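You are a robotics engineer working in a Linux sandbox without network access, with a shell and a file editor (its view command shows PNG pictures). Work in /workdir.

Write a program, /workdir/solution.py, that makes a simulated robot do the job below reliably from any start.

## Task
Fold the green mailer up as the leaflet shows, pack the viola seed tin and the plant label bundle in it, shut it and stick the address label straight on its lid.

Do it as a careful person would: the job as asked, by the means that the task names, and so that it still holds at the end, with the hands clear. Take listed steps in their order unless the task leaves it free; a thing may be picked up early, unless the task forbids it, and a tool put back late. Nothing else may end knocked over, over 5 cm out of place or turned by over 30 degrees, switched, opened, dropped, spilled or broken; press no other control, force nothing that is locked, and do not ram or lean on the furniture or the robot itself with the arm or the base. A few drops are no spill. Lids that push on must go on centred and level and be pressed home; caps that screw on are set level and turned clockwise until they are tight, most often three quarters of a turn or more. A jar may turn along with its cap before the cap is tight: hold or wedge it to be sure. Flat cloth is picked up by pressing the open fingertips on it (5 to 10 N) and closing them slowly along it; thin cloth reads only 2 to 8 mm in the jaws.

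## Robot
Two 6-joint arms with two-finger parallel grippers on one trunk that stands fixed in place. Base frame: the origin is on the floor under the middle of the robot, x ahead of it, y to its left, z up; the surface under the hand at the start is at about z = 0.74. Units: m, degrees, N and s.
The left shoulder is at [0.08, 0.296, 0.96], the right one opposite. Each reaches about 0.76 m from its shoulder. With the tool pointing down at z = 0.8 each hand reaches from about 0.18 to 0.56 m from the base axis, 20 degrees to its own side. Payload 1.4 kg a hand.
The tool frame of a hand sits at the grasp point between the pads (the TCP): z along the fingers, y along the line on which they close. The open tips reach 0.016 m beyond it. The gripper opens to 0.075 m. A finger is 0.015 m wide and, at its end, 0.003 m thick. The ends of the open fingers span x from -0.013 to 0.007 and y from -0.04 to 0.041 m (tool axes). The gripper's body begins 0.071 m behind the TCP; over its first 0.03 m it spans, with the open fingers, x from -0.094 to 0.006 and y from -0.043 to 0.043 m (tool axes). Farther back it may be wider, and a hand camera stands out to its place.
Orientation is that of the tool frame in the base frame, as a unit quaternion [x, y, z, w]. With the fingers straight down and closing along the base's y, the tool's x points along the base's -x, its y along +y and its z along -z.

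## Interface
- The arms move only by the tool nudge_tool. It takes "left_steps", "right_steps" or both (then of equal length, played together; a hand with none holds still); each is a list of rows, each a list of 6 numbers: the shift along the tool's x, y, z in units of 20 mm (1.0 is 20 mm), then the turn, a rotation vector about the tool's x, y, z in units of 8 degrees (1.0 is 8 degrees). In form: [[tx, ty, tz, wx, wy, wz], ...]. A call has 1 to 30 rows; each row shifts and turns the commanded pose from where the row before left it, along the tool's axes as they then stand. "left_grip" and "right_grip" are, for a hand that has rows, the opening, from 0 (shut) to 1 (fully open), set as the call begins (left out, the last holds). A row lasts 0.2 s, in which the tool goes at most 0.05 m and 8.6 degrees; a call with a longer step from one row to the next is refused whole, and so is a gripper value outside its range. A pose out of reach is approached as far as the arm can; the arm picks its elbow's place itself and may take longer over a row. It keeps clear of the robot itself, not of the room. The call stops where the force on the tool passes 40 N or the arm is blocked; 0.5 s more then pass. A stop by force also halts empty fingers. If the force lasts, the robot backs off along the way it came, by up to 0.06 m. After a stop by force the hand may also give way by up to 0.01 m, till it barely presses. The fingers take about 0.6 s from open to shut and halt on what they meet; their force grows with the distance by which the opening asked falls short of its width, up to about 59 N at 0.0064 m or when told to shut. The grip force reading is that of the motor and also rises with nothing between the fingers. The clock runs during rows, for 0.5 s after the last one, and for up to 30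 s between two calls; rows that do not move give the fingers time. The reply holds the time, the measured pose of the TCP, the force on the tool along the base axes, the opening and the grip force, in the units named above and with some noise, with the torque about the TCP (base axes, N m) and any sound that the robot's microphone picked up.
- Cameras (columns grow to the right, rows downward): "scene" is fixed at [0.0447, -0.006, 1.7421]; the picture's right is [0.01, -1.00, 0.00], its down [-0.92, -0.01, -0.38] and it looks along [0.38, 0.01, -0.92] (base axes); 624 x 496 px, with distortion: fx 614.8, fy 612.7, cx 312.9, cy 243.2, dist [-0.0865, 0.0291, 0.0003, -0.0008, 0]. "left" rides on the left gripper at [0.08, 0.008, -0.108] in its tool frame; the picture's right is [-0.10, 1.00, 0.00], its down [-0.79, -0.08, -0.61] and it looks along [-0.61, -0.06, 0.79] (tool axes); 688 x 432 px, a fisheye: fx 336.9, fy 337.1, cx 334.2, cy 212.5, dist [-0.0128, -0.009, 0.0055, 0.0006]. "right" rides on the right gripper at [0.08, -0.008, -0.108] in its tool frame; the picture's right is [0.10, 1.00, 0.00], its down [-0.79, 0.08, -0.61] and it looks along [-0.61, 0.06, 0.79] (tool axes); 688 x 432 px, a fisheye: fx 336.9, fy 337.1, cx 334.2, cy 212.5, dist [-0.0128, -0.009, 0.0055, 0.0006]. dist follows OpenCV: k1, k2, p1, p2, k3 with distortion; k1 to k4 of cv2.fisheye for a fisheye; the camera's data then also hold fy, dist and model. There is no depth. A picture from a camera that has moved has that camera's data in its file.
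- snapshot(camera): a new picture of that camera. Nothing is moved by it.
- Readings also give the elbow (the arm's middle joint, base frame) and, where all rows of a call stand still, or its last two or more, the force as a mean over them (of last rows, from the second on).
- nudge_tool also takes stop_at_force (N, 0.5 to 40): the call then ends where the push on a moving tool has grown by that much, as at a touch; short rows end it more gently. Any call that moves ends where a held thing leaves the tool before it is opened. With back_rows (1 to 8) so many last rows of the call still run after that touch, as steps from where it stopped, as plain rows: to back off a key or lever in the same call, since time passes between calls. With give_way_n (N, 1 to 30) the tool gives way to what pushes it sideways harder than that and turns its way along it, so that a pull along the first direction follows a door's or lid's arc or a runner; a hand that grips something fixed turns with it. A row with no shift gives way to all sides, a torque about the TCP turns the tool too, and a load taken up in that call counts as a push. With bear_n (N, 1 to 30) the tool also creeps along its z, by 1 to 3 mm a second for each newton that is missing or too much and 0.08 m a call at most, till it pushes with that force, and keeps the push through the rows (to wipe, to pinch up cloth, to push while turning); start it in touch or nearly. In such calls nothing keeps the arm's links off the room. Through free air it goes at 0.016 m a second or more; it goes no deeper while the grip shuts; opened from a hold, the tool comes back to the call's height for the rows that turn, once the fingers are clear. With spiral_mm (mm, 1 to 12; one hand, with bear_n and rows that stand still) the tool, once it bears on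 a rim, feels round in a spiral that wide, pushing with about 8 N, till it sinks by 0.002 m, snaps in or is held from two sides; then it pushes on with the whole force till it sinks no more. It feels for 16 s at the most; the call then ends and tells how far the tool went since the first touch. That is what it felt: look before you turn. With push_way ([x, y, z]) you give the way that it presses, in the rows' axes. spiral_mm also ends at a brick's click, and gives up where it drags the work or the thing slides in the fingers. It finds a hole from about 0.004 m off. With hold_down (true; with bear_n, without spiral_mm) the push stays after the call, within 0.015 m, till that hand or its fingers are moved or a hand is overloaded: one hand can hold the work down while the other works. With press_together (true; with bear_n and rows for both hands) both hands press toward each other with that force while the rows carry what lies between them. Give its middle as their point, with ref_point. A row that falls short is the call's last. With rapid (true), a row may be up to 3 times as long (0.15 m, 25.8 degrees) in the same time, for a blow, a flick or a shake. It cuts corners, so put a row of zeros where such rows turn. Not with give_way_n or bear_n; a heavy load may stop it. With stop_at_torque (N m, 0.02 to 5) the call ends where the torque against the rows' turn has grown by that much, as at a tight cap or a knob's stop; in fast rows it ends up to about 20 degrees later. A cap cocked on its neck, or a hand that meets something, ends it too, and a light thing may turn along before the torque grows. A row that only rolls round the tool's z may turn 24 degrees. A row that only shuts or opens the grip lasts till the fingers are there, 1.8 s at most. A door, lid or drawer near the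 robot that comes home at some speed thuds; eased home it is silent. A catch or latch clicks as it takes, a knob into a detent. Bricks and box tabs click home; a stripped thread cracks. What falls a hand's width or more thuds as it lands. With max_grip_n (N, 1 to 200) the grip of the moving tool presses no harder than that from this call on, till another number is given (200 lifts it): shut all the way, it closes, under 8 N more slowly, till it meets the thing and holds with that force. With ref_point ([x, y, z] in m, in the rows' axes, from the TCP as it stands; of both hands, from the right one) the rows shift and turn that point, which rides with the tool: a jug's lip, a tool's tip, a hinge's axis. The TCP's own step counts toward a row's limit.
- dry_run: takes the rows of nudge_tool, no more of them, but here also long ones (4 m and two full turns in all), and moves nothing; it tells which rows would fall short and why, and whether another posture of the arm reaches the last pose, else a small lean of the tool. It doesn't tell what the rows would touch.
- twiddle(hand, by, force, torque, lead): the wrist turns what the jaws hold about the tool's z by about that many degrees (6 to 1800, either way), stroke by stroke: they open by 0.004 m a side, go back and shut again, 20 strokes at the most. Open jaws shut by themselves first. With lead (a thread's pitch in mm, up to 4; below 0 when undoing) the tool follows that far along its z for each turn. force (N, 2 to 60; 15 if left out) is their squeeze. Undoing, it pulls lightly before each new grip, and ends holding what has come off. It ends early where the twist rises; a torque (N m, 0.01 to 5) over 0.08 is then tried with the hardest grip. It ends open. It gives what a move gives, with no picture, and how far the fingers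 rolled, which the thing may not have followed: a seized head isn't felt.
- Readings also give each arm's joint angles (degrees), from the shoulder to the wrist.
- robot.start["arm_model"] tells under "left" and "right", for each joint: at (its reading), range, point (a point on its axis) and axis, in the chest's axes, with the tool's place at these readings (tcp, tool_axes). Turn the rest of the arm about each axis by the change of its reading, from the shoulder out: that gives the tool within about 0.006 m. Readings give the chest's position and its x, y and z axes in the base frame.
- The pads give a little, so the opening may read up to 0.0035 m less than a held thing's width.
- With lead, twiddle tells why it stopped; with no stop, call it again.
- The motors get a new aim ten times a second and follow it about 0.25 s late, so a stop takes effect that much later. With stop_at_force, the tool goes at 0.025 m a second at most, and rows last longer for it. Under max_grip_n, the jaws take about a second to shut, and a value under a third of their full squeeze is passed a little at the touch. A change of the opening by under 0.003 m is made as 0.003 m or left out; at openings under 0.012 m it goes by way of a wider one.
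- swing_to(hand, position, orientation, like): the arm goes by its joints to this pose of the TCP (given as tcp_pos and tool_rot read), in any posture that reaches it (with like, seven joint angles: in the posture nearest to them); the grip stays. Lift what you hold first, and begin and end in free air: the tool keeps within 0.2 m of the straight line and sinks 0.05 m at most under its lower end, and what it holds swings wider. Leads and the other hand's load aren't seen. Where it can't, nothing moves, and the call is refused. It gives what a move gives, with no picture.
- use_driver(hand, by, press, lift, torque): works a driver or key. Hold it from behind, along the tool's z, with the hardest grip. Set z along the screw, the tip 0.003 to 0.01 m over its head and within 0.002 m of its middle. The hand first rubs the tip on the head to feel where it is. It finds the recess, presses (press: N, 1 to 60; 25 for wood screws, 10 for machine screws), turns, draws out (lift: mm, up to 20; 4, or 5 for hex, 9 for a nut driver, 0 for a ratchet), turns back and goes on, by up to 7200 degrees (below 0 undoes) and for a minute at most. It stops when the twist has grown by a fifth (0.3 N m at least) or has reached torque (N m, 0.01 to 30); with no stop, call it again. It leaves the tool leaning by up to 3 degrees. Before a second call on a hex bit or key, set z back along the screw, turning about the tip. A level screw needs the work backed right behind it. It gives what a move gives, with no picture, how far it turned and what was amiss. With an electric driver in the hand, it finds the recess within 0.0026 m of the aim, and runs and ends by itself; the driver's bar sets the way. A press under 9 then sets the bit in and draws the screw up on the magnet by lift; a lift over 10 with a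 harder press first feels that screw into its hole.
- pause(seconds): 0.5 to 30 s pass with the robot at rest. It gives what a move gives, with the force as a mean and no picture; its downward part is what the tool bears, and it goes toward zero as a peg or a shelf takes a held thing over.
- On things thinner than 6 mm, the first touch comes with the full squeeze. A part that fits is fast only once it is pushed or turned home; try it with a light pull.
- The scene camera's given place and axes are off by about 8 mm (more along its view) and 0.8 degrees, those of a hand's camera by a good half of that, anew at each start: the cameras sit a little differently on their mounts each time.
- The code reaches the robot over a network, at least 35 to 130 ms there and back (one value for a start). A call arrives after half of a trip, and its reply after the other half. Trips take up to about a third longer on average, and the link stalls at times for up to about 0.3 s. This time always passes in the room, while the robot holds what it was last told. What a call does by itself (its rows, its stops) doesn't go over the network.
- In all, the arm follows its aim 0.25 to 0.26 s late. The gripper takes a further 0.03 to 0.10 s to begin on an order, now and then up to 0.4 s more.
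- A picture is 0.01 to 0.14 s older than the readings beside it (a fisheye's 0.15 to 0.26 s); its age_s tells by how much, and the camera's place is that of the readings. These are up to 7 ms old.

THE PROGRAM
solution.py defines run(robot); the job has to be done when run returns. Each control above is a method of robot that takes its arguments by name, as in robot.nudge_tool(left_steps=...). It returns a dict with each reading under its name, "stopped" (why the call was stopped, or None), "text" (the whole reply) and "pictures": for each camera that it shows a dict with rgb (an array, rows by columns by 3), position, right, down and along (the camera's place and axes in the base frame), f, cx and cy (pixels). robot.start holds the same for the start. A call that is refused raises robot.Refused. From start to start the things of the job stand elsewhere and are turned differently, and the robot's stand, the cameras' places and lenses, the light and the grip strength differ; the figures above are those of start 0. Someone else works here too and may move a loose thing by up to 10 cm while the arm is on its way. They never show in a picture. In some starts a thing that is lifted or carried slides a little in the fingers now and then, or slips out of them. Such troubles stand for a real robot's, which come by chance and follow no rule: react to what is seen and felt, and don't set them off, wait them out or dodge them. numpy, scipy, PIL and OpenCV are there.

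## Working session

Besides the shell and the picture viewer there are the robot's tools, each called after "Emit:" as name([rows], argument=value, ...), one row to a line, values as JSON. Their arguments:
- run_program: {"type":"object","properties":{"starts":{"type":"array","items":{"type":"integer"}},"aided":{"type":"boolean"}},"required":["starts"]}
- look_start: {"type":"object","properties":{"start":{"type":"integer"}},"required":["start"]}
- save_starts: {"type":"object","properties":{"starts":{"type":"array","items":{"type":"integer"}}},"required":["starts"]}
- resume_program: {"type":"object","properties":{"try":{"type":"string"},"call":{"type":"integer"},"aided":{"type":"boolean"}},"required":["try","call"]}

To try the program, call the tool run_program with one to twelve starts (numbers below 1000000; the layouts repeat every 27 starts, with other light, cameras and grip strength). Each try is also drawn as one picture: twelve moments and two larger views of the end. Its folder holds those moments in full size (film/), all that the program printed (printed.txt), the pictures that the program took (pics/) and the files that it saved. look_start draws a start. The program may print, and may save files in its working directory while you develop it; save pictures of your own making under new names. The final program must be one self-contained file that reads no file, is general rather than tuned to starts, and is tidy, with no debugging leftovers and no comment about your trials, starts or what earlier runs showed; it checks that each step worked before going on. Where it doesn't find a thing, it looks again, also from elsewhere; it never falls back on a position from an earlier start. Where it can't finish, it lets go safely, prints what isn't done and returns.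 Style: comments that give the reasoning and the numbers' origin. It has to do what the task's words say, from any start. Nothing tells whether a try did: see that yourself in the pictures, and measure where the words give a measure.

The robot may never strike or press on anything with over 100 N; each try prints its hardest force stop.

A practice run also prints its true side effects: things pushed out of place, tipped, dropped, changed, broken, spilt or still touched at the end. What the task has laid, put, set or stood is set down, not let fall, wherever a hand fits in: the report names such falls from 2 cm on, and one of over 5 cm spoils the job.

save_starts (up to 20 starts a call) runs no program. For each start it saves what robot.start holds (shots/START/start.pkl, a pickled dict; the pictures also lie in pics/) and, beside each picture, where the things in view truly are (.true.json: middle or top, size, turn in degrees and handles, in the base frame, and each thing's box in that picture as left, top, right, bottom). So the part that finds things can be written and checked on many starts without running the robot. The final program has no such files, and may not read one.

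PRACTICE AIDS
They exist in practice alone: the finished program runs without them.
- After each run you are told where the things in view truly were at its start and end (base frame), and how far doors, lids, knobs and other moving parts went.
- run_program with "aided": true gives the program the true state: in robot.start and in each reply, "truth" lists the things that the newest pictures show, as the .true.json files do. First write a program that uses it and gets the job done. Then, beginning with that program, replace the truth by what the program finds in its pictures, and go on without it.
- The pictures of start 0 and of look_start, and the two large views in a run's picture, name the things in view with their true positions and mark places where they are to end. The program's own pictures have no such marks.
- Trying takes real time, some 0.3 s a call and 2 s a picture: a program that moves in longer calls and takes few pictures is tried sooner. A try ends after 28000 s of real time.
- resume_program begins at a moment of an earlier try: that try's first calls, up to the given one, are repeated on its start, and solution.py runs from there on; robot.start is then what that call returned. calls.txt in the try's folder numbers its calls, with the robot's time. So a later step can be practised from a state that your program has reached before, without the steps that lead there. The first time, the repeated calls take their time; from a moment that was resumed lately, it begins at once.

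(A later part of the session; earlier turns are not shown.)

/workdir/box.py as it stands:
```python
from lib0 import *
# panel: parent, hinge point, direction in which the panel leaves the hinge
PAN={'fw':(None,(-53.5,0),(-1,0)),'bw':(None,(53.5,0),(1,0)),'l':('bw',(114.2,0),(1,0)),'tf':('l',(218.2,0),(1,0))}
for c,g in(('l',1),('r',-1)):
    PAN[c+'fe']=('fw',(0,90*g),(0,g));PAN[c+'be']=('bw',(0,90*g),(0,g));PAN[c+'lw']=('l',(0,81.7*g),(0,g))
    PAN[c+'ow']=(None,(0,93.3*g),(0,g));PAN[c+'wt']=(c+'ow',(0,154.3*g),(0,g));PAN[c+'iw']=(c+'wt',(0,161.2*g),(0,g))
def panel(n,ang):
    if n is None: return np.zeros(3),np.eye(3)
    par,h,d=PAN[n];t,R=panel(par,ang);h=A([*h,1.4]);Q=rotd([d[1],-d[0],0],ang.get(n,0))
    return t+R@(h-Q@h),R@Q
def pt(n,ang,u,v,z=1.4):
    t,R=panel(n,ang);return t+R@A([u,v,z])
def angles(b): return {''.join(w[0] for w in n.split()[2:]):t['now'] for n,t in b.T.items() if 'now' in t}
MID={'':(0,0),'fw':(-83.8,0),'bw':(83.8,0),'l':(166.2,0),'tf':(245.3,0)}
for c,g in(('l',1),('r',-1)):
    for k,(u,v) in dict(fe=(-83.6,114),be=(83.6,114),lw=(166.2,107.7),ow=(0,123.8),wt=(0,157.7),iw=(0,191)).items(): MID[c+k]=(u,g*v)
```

```bash
cd /workdir && cat pipe.py; grep -n "def tilted" -A8 lib1.py
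```

```text
from lib1 import *
from box import *
MI=np.diag([1.,-1,1]);OTH={'left':'right','right':'left'};SG={'left':1,'right':-1}
def mir(h,path):
    "path written for the left hand -> hand h"
    if h=='left': return path
    out=[]
    for w in path:
        w=list(w)
        for i in (0,2):
            if len(w)>i and w[i] is not None: w[i]=MI@(A(w[i],float)*np.ones(3))
        if len(w)>1 and w[1] is not None: w[1]=MI@w[1]@MI
        out.append(tuple(w))
    return out
def mgo(b,h,path,tip=TIP,grip=None,**k):
    if grip is not None: k[h+'_grip']=grip
    return b.go(**{h:mir(h,path)},tip=tip*[1,SG[h],1],**k)
def lnow(b,h,tip=TIP):
    p,R=b.now(h,tip*[1,SG[h],1]);return mir(h,[(p,R)])[0]
def look(b,cams=('scene',)):
    f=set()
    for c in cams: b.snap(c);f|=b.fresh
    b.fresh=f;b.track()
def lift(b,h,dz=22,**k):
    p=b.aim(h)[0];b.go(**{h:[(None,None,0),(p+[0,0,dz],)]},**k)
def hold(b,h,p,R,F=14,grip=0.65,via=()):
    p=A(p,float);b.go(**{h:list(via)+[(p+[0,0,22],R)],h+'_grip':grip},max_grip_n=200)
    b.go(**{h:[(p+[0,0,7],),(p-[0,0,2],None,None,3),(None,None,[0,0,-F],5)]});b.rep(h,'hold')
def drag(b,x,y,yaw):
    for it in range(3):
        to=(A([x/1000,y/1000,0.74]),rotd([0,0,1],yaw));P={h:A([0,130*g,0.]) for h,g in SG.items()}
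        Q={h:b.L(to[0]+to[1]@P[h]/1000,np.eye(3),np.zeros(3))[0] for h in P}
        if max(np.linalg.norm(Q[h]-P[h]) for h in P)<12: break
        b.go(**{h:[(P[h]+[0,0,40],ori(-20*g,(20,0)))] for h,g in SG.items()},left_grip=0,right_grip=0)
        b.go(**{h:[(P[h]+[0,0,10],),(P[h]+[0,0,2],None,None,2),(None,None,[0,0,-6])] for h in P})
        b.go(**{h:[(None,None,[0,0,-6]+3.5*unit(Q[h]-P[h])),(Q[h]+[0,0,2],None,None,6),(None,None,None,2),(None,None,[0,0,-4]),(None,None,0),(Q[h]+[0,0,40],)] for h in P})
        look(b)
PAD=A([0.005,0.0375,0.016])
def strut_ear(b,h='left',u=-78):
    R=ori(15,(10,-14));n=h[0]+'fe'
    for it in range(3):
        mgo(b,h,[([u,148,30],R)],PAD,1,max_grip_n=200)
        mgo(b,h,[([u,143,6],),([u,143,-3],None,[0,0,-2],3)],PAD,still=1)
        mgo(b,h,[([u,138,-4],None,[0,-7,-3],3)],PAD)
        def P(a):
            t=np.radians(a);return pt('lfe',{'lfe':a},u,138,0)-[0,0,4],None,7*A([0,-np.cos(t),-np.sin(t)])+1.2*A([0,-np.sin(t),np.cos(t)]),1
        mgo(b,h,[P(a) for a in (5,20,35,50,60)],PAD);b.see('strut')
        mgo(b,h,[(lnow(b,h,PAD)[0]+[0,15,10],None,0),([u,165,70],)],PAD);look(b)
        if b.an[n]>12: return True
def ear_grasp(al,back=0,F=0,flip=1,du=0):
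    an={'fw':al};R=panel('fw',an)[1];d=unit([du,.8,.6])
    an['lfe']=np.degrees(np.arctan2(d@R[:,2],d[1]));R=panel('lfe',an)[1]
    return pt('lfe',an,-88,108)+back*d,frame(-d,y=-flip*R[:,2]),A([0,0,-F])
def front_wall(b,h='left'):
    G=ear_grasp;p,R,_=G(0,45)
    mgo(b,h,[(p+[0,10,30],R),(p-[0,0,6],)],grip=0.35)
    mgo(b,h,[(G(0)[0]-[0,0,3],)],still=1,step=10)
    mgo(b,h,[(None,)],grip=0,max_grip_n=50,still=5);b.rep(h)
    mgo(b,h,[G(x,du=max(0,x-80)/200) for x in np.linspace(0,104,14)[1:]],step=10,still=1);b.rep(h);b.see()
    mgo(b,h,[G(x) for x in np.linspace(90,56,5)])
    mgo(b,h,[(None,),(None,),G(56,55)],grip=0.45);look(b);a0=b.an['fw']
    H=lambda a,back=0:G(a,back,0,-1,-0.15)
    p,R,_=H(a0,55);R0=G(56)[1]
    mgo(b,h,[(p,R0@rotd([0,0,1],-50)),(p,R0@rotd([0,0,1],-100)),(p,R)] if 0 else [(p,R0@rotd([0,0,1],50)),(p,R0@rotd([0,0,1],100)),(p,R)]);b.say(np.degrees(b.arm[h].q))
    mgo(b,h,[H(a0)],still=1,step=10)
    mgo(b,h,[(None,)],grip=0,max_grip_n=50,still=5);b.rep(h)
    mgo(b,h,[H(x) for x in np.linspace(a0,160,14)[1:]],step=10,still=1);b.rep(h);b.snap('scene');b.see();b.say(np.degrees(b.arm[h].q))
    b.call('pause',seconds=20);b.see()
    mgo(b,h,[H(x) for x in np.linspace(160,97,8)[1:]])
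    mgo(b,h,[(None,),(None,),H(97,60)],grip=0.6);look(b)
def ear(b,h,name,R,hh,r,top=165,F=2.5):
    an={k:b.an[k] for k in('fw','bw')};su=1 if name=='be' else -1;n='l'+name
    def P(e,f=1,rr=r,off=5):
        an[n]=e;return pt(n,an,su*(53.5+hh),90+rr,-off),R,f*F*panel(n,an)[1][:,2]
    e0=min(0,b.an[h[0]+name]);p=P(e0,0,75,12)[0]
    mgo(b,h,[(p+[0,0,50],R),(p,),P(e0,0,r,12)],grip=0,max_grip_n=200)
    mgo(b,h,[P(e) for e in np.linspace(10,top,15)],still=1);b.rep(h,name);b.see();b.call('pause',seconds=15)
    mgo(b,h,[P(e,(e-90)/75) for e in np.linspace(top,90,5)]+[(P(80,0,r,25)[0],None,0),(P(80,0,r,25)[0]+[-20*(su>0),30,50],)]);look(b)
def ears(b,h):
    ear(b,h,'fe',ori(0,(0,-22)),25,34,152,2);ear(b,h,'be',ori(0,(38,-25)),25,34,168)
def strut_side(b,h,u=-6):
    R=ori(15,(22,-14))
    for it in range(3):
        mgo(b,h,[([u,200,90],),([u,229,30],R)],PAD,1,max_grip_n=200)
        mgo(b,h,[([u,224,5],),([u,224,-3],None,[0,0,-2],4)],PAD,still=1)
        z=lnow(b,h,PAD)[0][2]
        for F in (7,9,11):
            mgo(b,h,[([u,219,z],None,[0,-F,-1],3)],PAD,still=1);b.rep(h,'edge',PAD*[1,SG[h],1])
            if lnow(b,h,PAD)[0][1]<219: break
        def P(a):
            t=np.radians(a);return pt('liw',{'low':a*.16,'lwt':a*.42,'liw':a*.42},u,219,0)-[0,0,4],None,6*A([0,-np.cos(t),-np.sin(t)])+2.2*A([0,-np.sin(t),np.cos(t)]),1
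        mgo(b,h,[P(a) for a in (4,16,30,44,58,72,84)],PAD);b.see('strut')
        mgo(b,h,[(lnow(b,h,PAD)[0]+[0,10,15],None,0),([u,240,90],)],PAD);look(b)
        if b.an[h[0]+'wt']+b.an[h[0]+'iw']>12: return True
def raise_side(b,h):
    def G(a,t,back=0,F=0):
        an={'low':a,'lwt':t/2,'liw':t/2};R=panel('liw',an)[1];d=R[:,1]
        return pt('liw',an,0,200)+back*d,frame(-d,y=R[:,2]*-1)@rotd([0,1,0],-22),F*panel('low',an)[1][:,2]
    R=G(0,36)[1];low=TIP+[0,0.019*np.sign(-R[2,1]),0]
    mgo(b,h,[([-8,245,30],R),([-8,235,8],),([0,203,8],None,None,3)],low,grip=0.5);b.rep(h,'under',low*[1,SG[h],1]);b.see()
    mgo(b,h,[(G(0,36)[0],None,None,3)],still=1)
    mgo(b,h,[(None,)],grip=0,max_grip_n=30,still=5)
    mgo(b,h,[G(a,np.interp(a,[0,50,88],[36,15,6]),0,2) for a in np.linspace(0,88,12)[1:]],still=1);b.rep(h);b.see()
    mgo(b,h,[G(a,12,0,0) for a in (75,62,52)])
    mgo(b,h,[(None,),(None,),G(52,12,50)],grip=0.66,max_grip_n=200);look(b)
def seat_walls(b,h):
    R=ori(0,(15,-20))
    P=lambda a,F=0:(pt('fw',{'fw':a},-53.5-45,62,-5),R,[F,0,0])
    p=P(b.an['fw']-25)[0]
    mgo(b,h,[(p+[0,30,60],R),(p,),P(80,1),P(95,2)],grip=0,still=1);b.rep(h,'fw');b.see()
    mgo(b,h,[(p+[10,0,0],None,0),(p+[0,40,60],),([0,200,110],ori(0,(10,-35)))]);b.snap('scene');b.see()
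    R=ori(0,(10,-48))
    P=lambda a,F=0,v=108:(pt('l',{'bw':a},160,v,-8),R,[-F,0,0])
    a=b.an['bw']-14
    mgo(b,h,[P(a,0,175),P(a),P(80,.5),P(97,1)],still=1);b.rep(h,'bw');b.see()
    mgo(b,h,[P(80),P(80,0,175),([0,200,110],)]);look(b)
G1=A([-0.003,-0.0265,0.016]);O1=A([-0.003,0.0248,0.016])
def roll_side(b,h):
    def S(a,t,r=38,F=2.5,lean=-28):
        an={'low':a,'lwt':t/2,'liw':t/2}
        return pt('liw',an,0,161.2+r,-3),ori(0,(31,lean)),F*panel('liw',an)[1][:,2]
    p=S(44,17)[0]
    mgo(b,h,[(p+[0,45,50],ori(0,(31,-28))),(p+[0,30,-5],),(p+[0,5,-3],)],G1)
    for W in ([S(a,20) for a in (55,70,85,92)],[S(92,t,F=3.5) for t in (35,50,65)],[S(92,t,F=3.5) for t in (80,95)]):
        mgo(b,h,W,G1,still=1);b.rep(h,tip=G1*[1,SG[h],1]);b.see()
    b.snap('scene');b.ck('n')
    for z,lean in ((36,-15),(22,0)):
        mgo(b,h,[([0,95,z],ori(0,(31,lean)),[0,-2,-2],3)],O1,still=1);b.rep(h,tip=O1*[1,SG[h],1]);b.see()
    b.snap('scene');b.ck('o')
    mgo(b,h,[([0,90,20],None,0,4)],grip=0,max_grip_n=30,still=5);b.rep(h);b.snap('scene');b.see()
    mgo(b,h,[(None,),(None,),([-25,90,100],)],grip=0.4);mgo(b,h,[([-20,190,130],)]);look(b)
def wing_grasp(al,back=0,F=0,lid=0,du=-0.1):
    an={'bw':al,'l':lid};R=panel('l',an)[1];d=unit([du,0.8,0.6]);a=np.radians(al)
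    an['llw']=np.degrees(np.arctan2(d@R[:,2],d[1]));R=panel('llw',an)[1]
    return pt('llw',an,170,102)+back*d,frame(-d,y=-R[:,2]),F*A([-np.sin(a),0,np.cos(a)])
def seat_back(b,h,to=99):
    W=lambda a,back=0,F=0:wing_grasp(a,back,F,4,0);a=b.an['bw']
    mgo(b,h,[(W(a,70)[0]+[0,0,10],W(a)[1])],grip=0.55);mgo(b,h,[W(a)],step=12)
    mgo(b,h,[(None,)],grip=0,max_grip_n=22,still=5)
    mgo(b,h,[W(to,0,1.5)],step=6,still=2);b.see('seat')
    mgo(b,h,[W(90)],step=6);mgo(b,h,[(None,),(None,),W(90,70)],grip=0.4);look(b)
def arc(b,h):
    def S(a,t,r=38,F=2.5,lean=-28):
        an={'low':a,'lwt':t/2,'liw':t/2}
        return pt('liw',an,0,161.2+r,-3),ori(0,(31,lean)),F*panel('liw',an)[1][:,2]
    p=S(44,17)[0]
    mgo(b,h,[(p+[0,45,50],ori(0,(31,-28))),(p+[0,30,-5],),(p+[0,5,-3],)],G1,grip=0.66,max_grip_n=200)
    mgo(b,h,[S(a,20) for a in (55,70,85,92)]+[S(92,t,F=3.5) for t in (35,50,65,80,95)],G1,still=1);b.see('arc')

def seat_front(b,h):
    R=ori(0,(15,-20))
    P=lambda a,F=0:(pt('fw',{'fw':a},-53.5-45,62,-5),R,[F,0,0])
    p=P(b.an['fw']-25)[0]
    mgo(b,h,[(p+[0,30,60],R),(p,),P(80,1),P(95,2)],grip=0,still=1);b.see('seat')
    mgo(b,h,[(p+[10,0,0],None,0),(p+[0,40,60],),([-20,200,110],ori(0,(10,-35)))])
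def O(g): return A([-0.003,g/2000,0.016])
def swap(b,h):
    "h becomes the holder"
    o=OTH[h];lift(b,o);mgo(b,o,[([-10,70,95],),([-30,190,100],ori(0,(10,-22)))])
    p,R=mir(h,[([8,33,3],ori(0,(34,-6)))])[0];hold(b,h,p,R,12,0.55,via=mir(h,[([-30,150,100],ori(0,(34,-6))),([-20,33,90],)]));look(b)

def fork(b,h):
    c=h[0];o=OTH[h]
    def st(t): b.track(True);b.say(t,np.round(b.now(h)[0]),[round(float(b.an[k]),1) for k in(c+'ow',c+'wt',c+'iw','bw','fw',c+'fe',c+'be')],b.arm[h].gap,b.r[h+'_grip_force'],b.arm[h].F,b.arm[o].F,np.round(b.M[0][:2]*1000))
    I=lambda g:O(-g)
    mgo(b,h,[([0,94,48],ori(0,(31,-20)),[0,-1,-3],3)],O(36),grip=36/75,still=1)
    mgo(b,h,[([0,95,24],ori(0,(31,-6)),[0,-1,-2],4),([0,95,17],ori(0,(31,0)),0,2)],O(36),still=1);st('36 down')
    mgo(b,h,[([0,90,15],None,0,3)],grip=0,still=5);st('squeeze');b.ck('o')
    r=mgo(b,h,[(None,)],grip=0,max_grip_n=12,still=2)
    for F in (10,16,22):
        r=mgo(b,h,[([0,90,14],None,[0,0,-F],2)],still=1);st(F)
    mgo(b,h,[([0,90,17],None,[0,0,-6],3)],grip=0,max_grip_n=30,still=2);st('hold')
def hold_front(b,h,v=50,F=12):
    R=ori(-90,(0,-25));p=A([-54,v,35.])
    mgo(b,h,[(p+[0,45,90],R),(p+[0,22,45],),(p,)],grip=0.4,max_grip_n=200,step=15)
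    mgo(b,h,[(None,)],grip=0,max_grip_n=35,still=4);mgo(b,h,[(None,None,[0,0,-F],3)]);b.rep(h,'holdf')
def unhold_front(b,h):
    p=lnow(b,h)[0];mgo(b,h,[(p,None,0,3)]);mgo(b,h,[(None,),(None,),(p+[0,22,45],),(p+[-10,110,85],)],grip=0.4);look(b)
def wing(b,h,top=158,r=40):
    def P(w,f=1,off=4):
        an={'bw':89,'l':b.an['l']+f*4*np.cos(np.radians(w)),'llw':w}
        return pt('llw',an,166,81.7+r,-off),ori(0,(np.interp(w,[0,150],[-5,38]),-50)),f*4*panel('llw',an)[1][:,2]
    p,R,_=P(0,0,16)
    mgo(b,h,[([0,200,140],R),(p+[0,45,30],),(p,)],grip=0,max_grip_n=200)
    mgo(b,h,[P(w) for w in np.linspace(8,80,8)],still=1);b.rep(h,'wing');b.see()
    mgo(b,h,[P(w) for w in np.linspace(90,top,8)],still=1);b.rep(h,'wing');b.see();b.call('pause',seconds=15)
    p=P(85,0,20)[0]
    mgo(b,h,[P(w,(w-90)/70) for w in np.linspace(top,90,5)]+[(p,None,0),(p+[-10,70,30],)]);look(b)
def tuck(b,h,top=130):
    psi=np.radians(45);l0=b.an['l'];U=A([-0.003,0.0,0.016])
    def G(t,back=0,r=26):
        an=dict(bw=89,l=l0,tf=t);R=panel('tf',an)[1];d=R[:,0]*np.cos(psi)+A([0,np.sin(psi),0])
        return pt('tf',an,218.2+r,35)+back*d,frame(-d,y=-R[:,2])
    mgo(b,h,[([-20,150,230],G(0)[1]),G(0,60),G(0)],grip=0.45,max_grip_n=200)
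    mgo(b,h,[(None,)],grip=0,max_grip_n=40,still=4);b.rep(h,'tuck')
    mgo(b,h,[G(t) for t in np.linspace(0,62,9)[1:]],still=1);b.rep(h,'tuck');b.see();b.say(np.degrees(b.arm[h].q))
    R=G(62)[1];sg=np.sign(R[2,1]);g=34;T=TIP+[0,sg*g/2000,0]
    def P(t,f=1):
        an=dict(bw=89,l=l0,tf=t);return pt('tf',an,218.2+30,38,-1),R,f*A([1.5,0,-10])
    mgo(b,h,[P(62,.6)+(3,)],T,grip=g/75,still=1);b.rep(h,'open',T*[1,SG[h],1]);b.see()
    for W in((72,82,92),(104,116,top)):
        mgo(b,h,[P(t) for t in W],T,still=1);b.rep(h,'push',T*[1,SG[h],1]);b.see()
    b.snap('scene');p=P(55)[0]
    mgo(b,h,[P(100,.4),P(70,0),(p,),(p+[-60,50,40],)],T);look(b)
def tuck(b,h,top=130,wait=10,d0=(0.02,1,0.25)):
    l0=b.an['l'];d=unit(d0)
    def G(t,back=0,r=33):
        an=dict(bw=89,l=l0,tf=t);R=panel('tf',an)[1]
        return pt('tf',an,218.2+r,55)+back*d,frame(-d,y=R[:,2])
    p,R=G(3,60);R0=frame(-unit([0,1,1.2]),y=[-1,0,0])
    mgo(b,h,[([-10,190,170],),([40,170,240],R0),(p,R)],grip=0.45,max_grip_n=200);b.say(np.degrees(b.arm[h].q))
    mgo(b,h,[G(3)],step=12)
    mgo(b,h,[(None,)],grip=0,max_grip_n=40,still=4);b.rep(h,'tuck');b.see()
    for W in ((10,70),(78,top)):
        mgo(b,h,[G(t) for t in np.linspace(*W,8)],still=1);b.rep(h,'tuck');b.snap('scene');b.see();b.say(np.degrees(b.arm[h].q))
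    b.call('pause',seconds=wait);e=top*0.58
    mgo(b,h,[G(t) for t in np.linspace(top,e,7)[1:]]);mgo(b,h,[(None,),(None,),G(e,60)],grip=0.35);look(b)
    mgo(b,h,[([0,200,190],R0),([0,200,140],ori(0,(-5,-50)))])
def Vr(lam,sg=50): return rotd([0,1,0],-lam)@rotd([1,0,0],-sg)@rotd([0,0,1],-90)@DOWN
def shut(b,h):
    sy=np.sign(-Vr(0)[0,1]);Fr=lambda g:A([0.004,sy*g/2000,0.014]);Re=lambda g:A([0.004,-sy*g/2000,0.014])
    def P(l,t,lam,F=0,up=1.5,r=25,Fu=0):
        return pt('tf',dict(bw=90,l=l,tf=t),218.2+r,0,-up),Vr(lam),A([Fu,0,-F])
    l0,t0=b.an['l'],b.an['tf'];g=52
    def st(tag,T): b.rep(h,tag,T*[1,SG[h],1]);b.snap('scene');b.see()
    p=P(l0,t0,-22)[0]
    mgo(b,h,[([0,170,220],Vr(-10)),(p+[5,20,40],Vr(-22)),P(l0,t0,-22,0,6)],Fr(g),grip=g/75,max_grip_n=200,still=1);st('over',Fr(g))
    mgo(b,h,[P(l0+2,90,-22,5,Fu=-1)+(4,),P(10,100,-20,7,Fu=-2)+(2,),P(20,100,-15,6,Fu=-1)+(2,),P(30,98,-10,5)+(2,),P(40,95,-5,4)+(2,)],Fr(g),still=1);st('40',Fr(g))
    g=30
    mgo(b,h,[P(46,112,8,4)+(3,),P(52,118,18,3.5)+(2,)],Fr(g),grip=g/75,still=2);st('fork',Fr(g))
    mgo(b,h,[P(62,118,26,3.5)+(3,),P(72,115,30,3.5)+(3,)],Fr(g),still=1);st('in',Fr(g));b.ck('v')
    g=56;Q=lambda l,F,up=1.5:(pt('l',dict(bw=90,l=l),218.2-25,0,-up),Vr(14,45),A([0,0,-F]))
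    mgo(b,h,[Q(72,3)+(2,)],Re(g),grip=g/75,still=1);st('open',Re(g))
    for F in (5,9,14):
        mgo(b,h,[Q(90,F)+(4,)],Re(g),still=1);st(F,Re(g))
    b.call('pause',seconds=10)
    mgo(b,h,[Q(90,0),Q(90,0,60),([-30,200,150],)],Re(g));look(b);b.call('pause',seconds=10);look(b)
def lower_lid(b,h,to=58):
    T=A([0.003,0,0.015]);l0,t0=b.an['l'],b.an['tf']
    def P(l,lam,F=0,up=1,Fu=0): return pt('tf',dict(bw=90,l=l,tf=t0+5*(F>0)),218.2+14,0,-up),Vr(lam),A([Fu,0,-F])
    mgo(b,h,[([0,170,220],Vr(-10)),P(l0,-10,0,35),P(l0,-10,0,6)],T,grip=0,max_grip_n=200)
    mgo(b,h,[P(l0+2,-10,5,Fu=-1)+(4,),P(10,-10,6,Fu=-2)+(2,),P(20,-5,5,Fu=-1)+(2,),P(35,0,3.5)+(3,),P(to,0,2.5)+(4,)],T,still=1);b.rep(h,'lower',T);b.see()
    mgo(b,h,[P(40,0,0),P(25,0,0),P(25,0,0,30),([-30,170,170],)],T);look(b)
def shut(b,h):
    o=OTH[h];sg=28
    Rb=rotd([0,0,1],-16)@Vr(0,52);Tb=A([0.003,0,0.015])
    mgo(b,o,[([60,200,150],Rb),([85,120,70],),([75,8,38],),([57,8,38],None,None,3)],Tb,grip=0,max_grip_n=200)
    sy=np.sign(-Vr(0)[0,1]);g=45;Fr=A([0.004,sy*g/2000,0.014]);Re=A([0.004,-sy*g/2000,0.014])
    def P(l,t,lam,N=0,Ft=0,up=1.5,r=40):
        an=dict(bw=90,l=l,tf=t);R=panel('tf',an)[1]
        return pt('tf',an,218.2+r,0,-up),Vr(lam,sg),N*R[:,2]+Ft*R[:,0]
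    def both(W,T=Fr,**k):
        B=[(None,None,[-max(0,w[2][0]),0,0],w[3]) for w in W]
        b.go(**{h:mir(h,W)},tip=T*[1,SG[h],1],**k) if 0 else None
        b.tips={h:T*[1,SG[h],1],o:Tb};b.go(**{h:mir(h,W),o:B},**k);b.tips=None
    l0,t0=b.an['l'],b.an['tf']
    def st(tag,T=Fr): b.rep(h,tag,T*[1,SG[h],1]);b.rep(o,'',Tb);b.snap('scene');b.see()
    mgo(b,h,[P(l0,t0,40,up=40),P(l0,t0,40,up=6)],Fr,grip=g/75)
    both([P(l0+3,t0+5,40,.5)+(2,),P(l0+8,90,40,2.2)+(3,),P(46,110,40,4.5)+(3,),P(50,120,40,5.5)+(2,)],still=1);st('bent')
    both([P(60,120,36,5.5,1.5)+(3,),P(69,117,30,5.5,2.5,r=38)+(3,)],still=1);st('in');b.ck('v')
    Q=lambda l,F,up=1.5,r=58:(pt('l',dict(bw=90,l=l),114.2+r+10,0,-up),Vr(14,sg),A([0,0,-F]))
    both([Q(72,4)+(3,)],Re,still=1);st('top',Re)
    for F in (6,10,16):
        both([Q(90,F)+(4,)],Re,still=1);st(F,Re)
    b.call('pause',seconds=10)
    mgo(b,o,[([75,8,38],),([85,120,70],),([30,200,150],)],Tb)
    mgo(b,h,[Q(90,0),Q(90,0,60),([-30,200,150],)],Re);look(b);b.call('pause',seconds=10);look(b)
def lower_lid(b,h,to=55):
    T=A([0.004,0,0.015]);l0,t0=b.an['l'],b.an['tf']
    def P(l,t,F=0,up=1,Fu=0): return pt('tf',dict(bw=90,l=l,tf=t),218.2+22,0,-up),Vr(-10+l/4),A([Fu,0,-F])
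    mgo(b,h,[([0,170,220],Vr(-10)),P(l0,t0,0,35),P(l0,t0,0,6)],T,grip=0,max_grip_n=200)
    for w in (P(l0,90,5)+(4,),P(l0+4,102,9,Fu=-.5)+(2,),P(15,100,7,Fu=-.5)+(2,),P(25,95,5)+(2,),P(40,88,3.5)+(3,),P(to,82,2.5)+(3,)):
        mgo(b,h,[w],T,still=1);b.snap('scene');b.see();t,R=panel('tf',b.an);b.say(np.round(R.T@(b.now(h,T)[0]-t)-[218.2,0,0],1),b.arm[h].F)
    mgo(b,h,[P(40,t0,0),P(25,t0,0),P(25,t0,0,30),([-30,170,170],)],T);look(b)
def shut(b,h,v=15):
    sy=np.sign(-Vr(0)[0,1]);Fr=lambda g:A([0.003,sy*(g/2000+0.001),0.016]);Re=lambda g:A([0.003,-sy*g/2000,0.016])
    def P(l,t,lam,F=0,up=1,r=28,Fu=0):
        return pt('tf',dict(bw=90,l=l,tf=t),218.2+r,v,-up),Vr(lam,10),A([Fu,0,-F])
    l0,t0=b.an['l'],b.an['tf'];g=40
    def st(tag,T):
        b.snap('scene');b.see(tag);t,Q=panel('tf',b.an);t2,Q2=panel('l',b.an)
        b.say('F',np.round(Q.T@(lnow(b,h,Fr(g))[0]*[1,SG[h],1]-t)-[218.2,0,0],1),'R',np.round(Q2.T@(lnow(b,h,Re(g))[0]*[1,SG[h],1]-t2)-[218.2,0,0],1),b.arm[h].F,b.arm[h].gap)
    mgo(b,h,[([0,170,220],Vr(8,10)),P(l0,t0,6,0,35),P(l0,t0,6,0,6)],Fr(g),grip=g/75,max_grip_n=200)
    mgo(b,h,[P(l0,t0,6,0,0)+(2,),P(l0,88,6,3)+(2,),P(l0+2,100,6,6)+(2,),P(l0+7,108,6,8.5)+(2,)],Fr(g),still=1);st('press',Fr(g))
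    mgo(b,h,[P(20,108,6,7)+(2,),P(32,103,6,5)+(2,),P(43,100,8,4)+(2,)],Fr(g),still=1);st('43',Fr(g))
    g=28
    mgo(b,h,[P(48,120,17,3.5)+(3,)],Fr(g),grip=g/75,still=2);st('fork',Fr(g))
    mgo(b,h,[P(60,120,26,3)+(3,),P(73,118,34,3)+(3,)],Fr(g),still=1);st('in',Fr(g));b.ck('v')
    g=50;Q=lambda l,F,up=1:(pt('l',dict(bw=90,l=l),218.2-26,v,-up),Vr(14,10),A([0,0,-F]))
    mgo(b,h,[Q(73,3)+(3,)],Re(g),grip=g/75,still=1);st('open',Re(g))
    for F in (5,9,14):
        mgo(b,h,[Q(90,F)+(4,)],Re(g),still=1);st(F,Re(g))
    b.call('pause',seconds=10)
    mgo(b,h,[Q(90,0),Q(90,0,60),([-30,200,150],)],Re(g));look(b);b.call('pause',seconds=10);look(b)
def press_lid(b,h,v=10):
    T=A([0.0,0,0.016]);l0=b.an['l']
    Q=lambda l,F,up=1:(pt('l',dict(bw=90,l=l),218.2-20,v,-up),ori(0,(8,-5)),A([0,0,-F]))
    mgo(b,h,[Q(l0,0,50),Q(l0,0,6)],T,grip=0,max_grip_n=200)
    for F in (3,6,10,16):
        mgo(b,h,[Q(90,F)+(4 if F==3 else 2,)],T,still=1);b.snap('scene');b.see(F);b.rep(h,'',T)
    b.call('pause',seconds=15)
    mgo(b,h,[Q(90,0),Q(90,0,60),([-30,200,150],)],T);look(b);b.call('pause',seconds=30);look(b)
142:def tilted(az,tilt,roll=0):
143-    """wrist lies toward azimuth az (0 = +u, 90 = +v, 180 = robot), tilt from vertical; roll 0 = camera underneath"""
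144-    return rotd([0,0,1],az-180)@rotd([0,1,0],-tilt)@DOWN@rotd([0,0,1],-roll)
```

```bash
cd /workdir; ls exp; cat box.py | head -60; cat vu.py dev.py g17.py
```

```text
e1.py
e10.py
e11.py
e12.py
e13.py
e14.py
e15.py
e16.py
e17.py
e18.py
e19.py
e2.py
e20.py
e21.py
e22.py
e23.py
e24.py
e25.py
e26.py
e27.py
e28.py
e29.py
e3.py
e30.py
e31.py
e32.py
e33.py
e34.py
e35.py
e36.py
e37.py
e38.py
e39.py
e4.py
e40.py
e41.py
e42.py
e43.py
e44.py
e45.py
e46.py
e47.py
e48.py
e49.py
e5.py
e50.py
e51.py
e52.py
e53.py
e54.py
e55.py
e56.py
e57.py
e58.py
e59.py
e6.py
e7.py
e8.py
e9.py
from lib0 import *
# panel: parent, hinge point, direction in which the panel leaves the hinge
PAN={'fw':(None,(-53.5,0),(-1,0)),'bw':(None,(53.5,0),(1,0)),'l':('bw',(114.2,0),(1,0)),'tf':('l',(218.2,0),(1,0))}
for c,g in(('l',1),('r',-1)):
    PAN[c+'fe']=('fw',(0,90*g),(0,g));PAN[c+'be']=('bw',(0,90*g),(0,g));PAN[c+'lw']=('l',(0,81.7*g),(0,g))
    PAN[c+'ow']=(None,(0,93.3*g),(0,g));PAN[c+'wt']=(c+'ow',(0,154.3*g),(0,g));PAN[c+'iw']=(c+'wt',(0,161.2*g),(0,g))
def panel(n,ang):
    if n is None: return np.zeros(3),np.eye(3)
    par,h,d=PAN[n];t,R=panel(par,ang);h=A([*h,1.4]);Q=rotd([d[1],-d[0],0],ang.get(n,0))
    return t+R@(h-Q@h),R@Q
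def pt(n,ang,u,v,z=1.4):
    t,R=panel(n,ang);return t+R@A([u,v,z])
def angles(b): return {''.join(w[0] for w in n.split()[2:]):t['now'] for n,t in b.T.items() if 'now' in t}
MID={'':(0,0),'fw':(-83.8,0),'bw':(83.8,0),'l':(166.2,0),'tf':(245.3,0)}
for c,g in(('l',1),('r',-1)):
    for k,(u,v) in dict(fe=(-83.6,114),be=(83.6,114),lw=(166.2,107.7),ow=(0,123.8),wt=(0,157.7),iw=(0,191)).items(): MID[c+k]=(u,g*v)
import pickle, json, numpy as np, cv2
from PIL import Image
def proj(cam,P):
    P=np.atleast_2d(P)-cam['position']
    x=P@cam['right'];y=P@cam['down'];z=P@cam['along']
    d=cam.get('dist',[0]*5)
    if cam.get('model')=='fisheye':
        r=np.hypot(x,y)+1e-12;th=np.arctan2(r,z)
        td=th*(1+d[0]*th**2+d[1]*th**4+d[2]*th**6+d[3]*th**8)
        u,v=x/r*td,y/r*td
    else:
        a,b=x/z,y/z;r2=a*a+b*b;k=1+d[0]*r2+d[1]*r2**2+d[4]*r2**3
        u=a*k+2*d[2]*a*b+d[3]*(r2+2*a*a);v=b*k+d[2]*(r2+2*b*b)+2*d[3]*a*b
    return np.stack([cam['f']*u+cam['cx'],cam.get('fy',cam['f'])*v+cam['cy']],-1)
def load(i): return pickle.load(open(f'/workdir/shots/{i}/start.pkl','rb'))
def truth(i):
    seen={}
    for c in ['scene','right','left']:
        for o in json.load(open(f'/workdir/shots/{i}/pics/000_{c}.true.json'))['things']: seen.setdefault(o['name'],o)
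    return seen
import sys; sys.path.insert(0,'/workdir')
from lib0 import *
def pics(run):
    L=pickle.load(open(f'/workdir/runs/{run}/logs.pkl','rb')); out=[]
    for i,l in enumerate(L):
        if l[0]=='snapshot':
            c=l[1]['camera']; out.append((i+1,c,l[2]['pictures'][c],l[4]))
    return out
def rect(cam,T,ur=(-0.14,0.30),vr=(-0.25,0.25),res=0.0004,z=0.003):
    u=np.arange(ur[1],ur[0],-res);v=np.arange(vr[1],vr[0],-res)
    U,V=np.meshgrid(u,v,indexing='ij');P=np.stack([U.ravel(),V.ravel(),np.full(U.size,z)],1)@T[1].T+T[0]
    px=project(cam,P).astype(np.float32).reshape(*U.shape,2)
    return cv2.remap(cam['rgb'],px[...,0],px[...,1],cv2.INTER_CUBIC)
def save(im,f='/workdir/v/a.png'): cv2.imwrite(f,im[...,::-1])
def tile(ims,cols):
    h=max(i.shape[0] for i in ims);w=max(i.shape[1] for i in ims)
    ims=[np.pad(i,((0,h-i.shape[0]),(0,w-i.shape[1]),(0,0))) for i in ims]
    while len(ims)%cols: ims.append(np.zeros((h,w,3),np.uint8))
    return np.vstack([np.hstack(ims[i:i+cols]) for i in range(0,len(ims),cols)])
from geo import *
import vu
def rch(K,P,R):
    w=P-0.17*R[:,2]-0.044*R[:,0];az=np.arctan2(w[1]-K.pt[0][1],w[0]-0.06);best=-999
    for j7 in(0,1.3,-1.3):
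        q,e=K.ik(P,R,A([-az,0.6,1.7,0.3,1.57,j7]),it=50)
        lo=K.lim[:,0].copy();lo[2]=np.radians(15)
        m=np.degrees(np.minimum(q-lo,K.lim[:,1]-q)).min() if e<1e-3 else -e*1000
        if m>best: best=m;bq=q
    return best,bq
if __name__=='__main__':
  for i in range(27):
    T=vu.truth(i);s=vu.load(i);m=T['green mailer']
    if 'address label' not in T: print(i,'none');continue
    t=T['address label'];yaw=t['yaw']+90;c=A(t['centre']);d=rotd([0,0,1],yaw)[:,0];e=c-0.030*d;K=Kin(s['arm_model']['right']);out=[]
    for tau in(20,35,50,65):
        out.append(max(round(rch(K,e-R@TIP,R)[0]) for R in(tilted(180+yaw,tau,90),tilted(180+yaw,tau,-90))))
    print(i,'M',m['centre'][:2],m['yaw']+90,'L',c[:2],yaw,out,'tin',T['viola seed tin']['centre'][:2] if 'viola seed tin' in T else None,T['viola seed tin']['yaw'] if 'viola seed tin' in T else None,'B',T['plant label bundle']['centre'][:2] if 'plant label bundle' in T else None,T['plant label bundle']['yaw'] if 'plant label bundle' in T else None)
```

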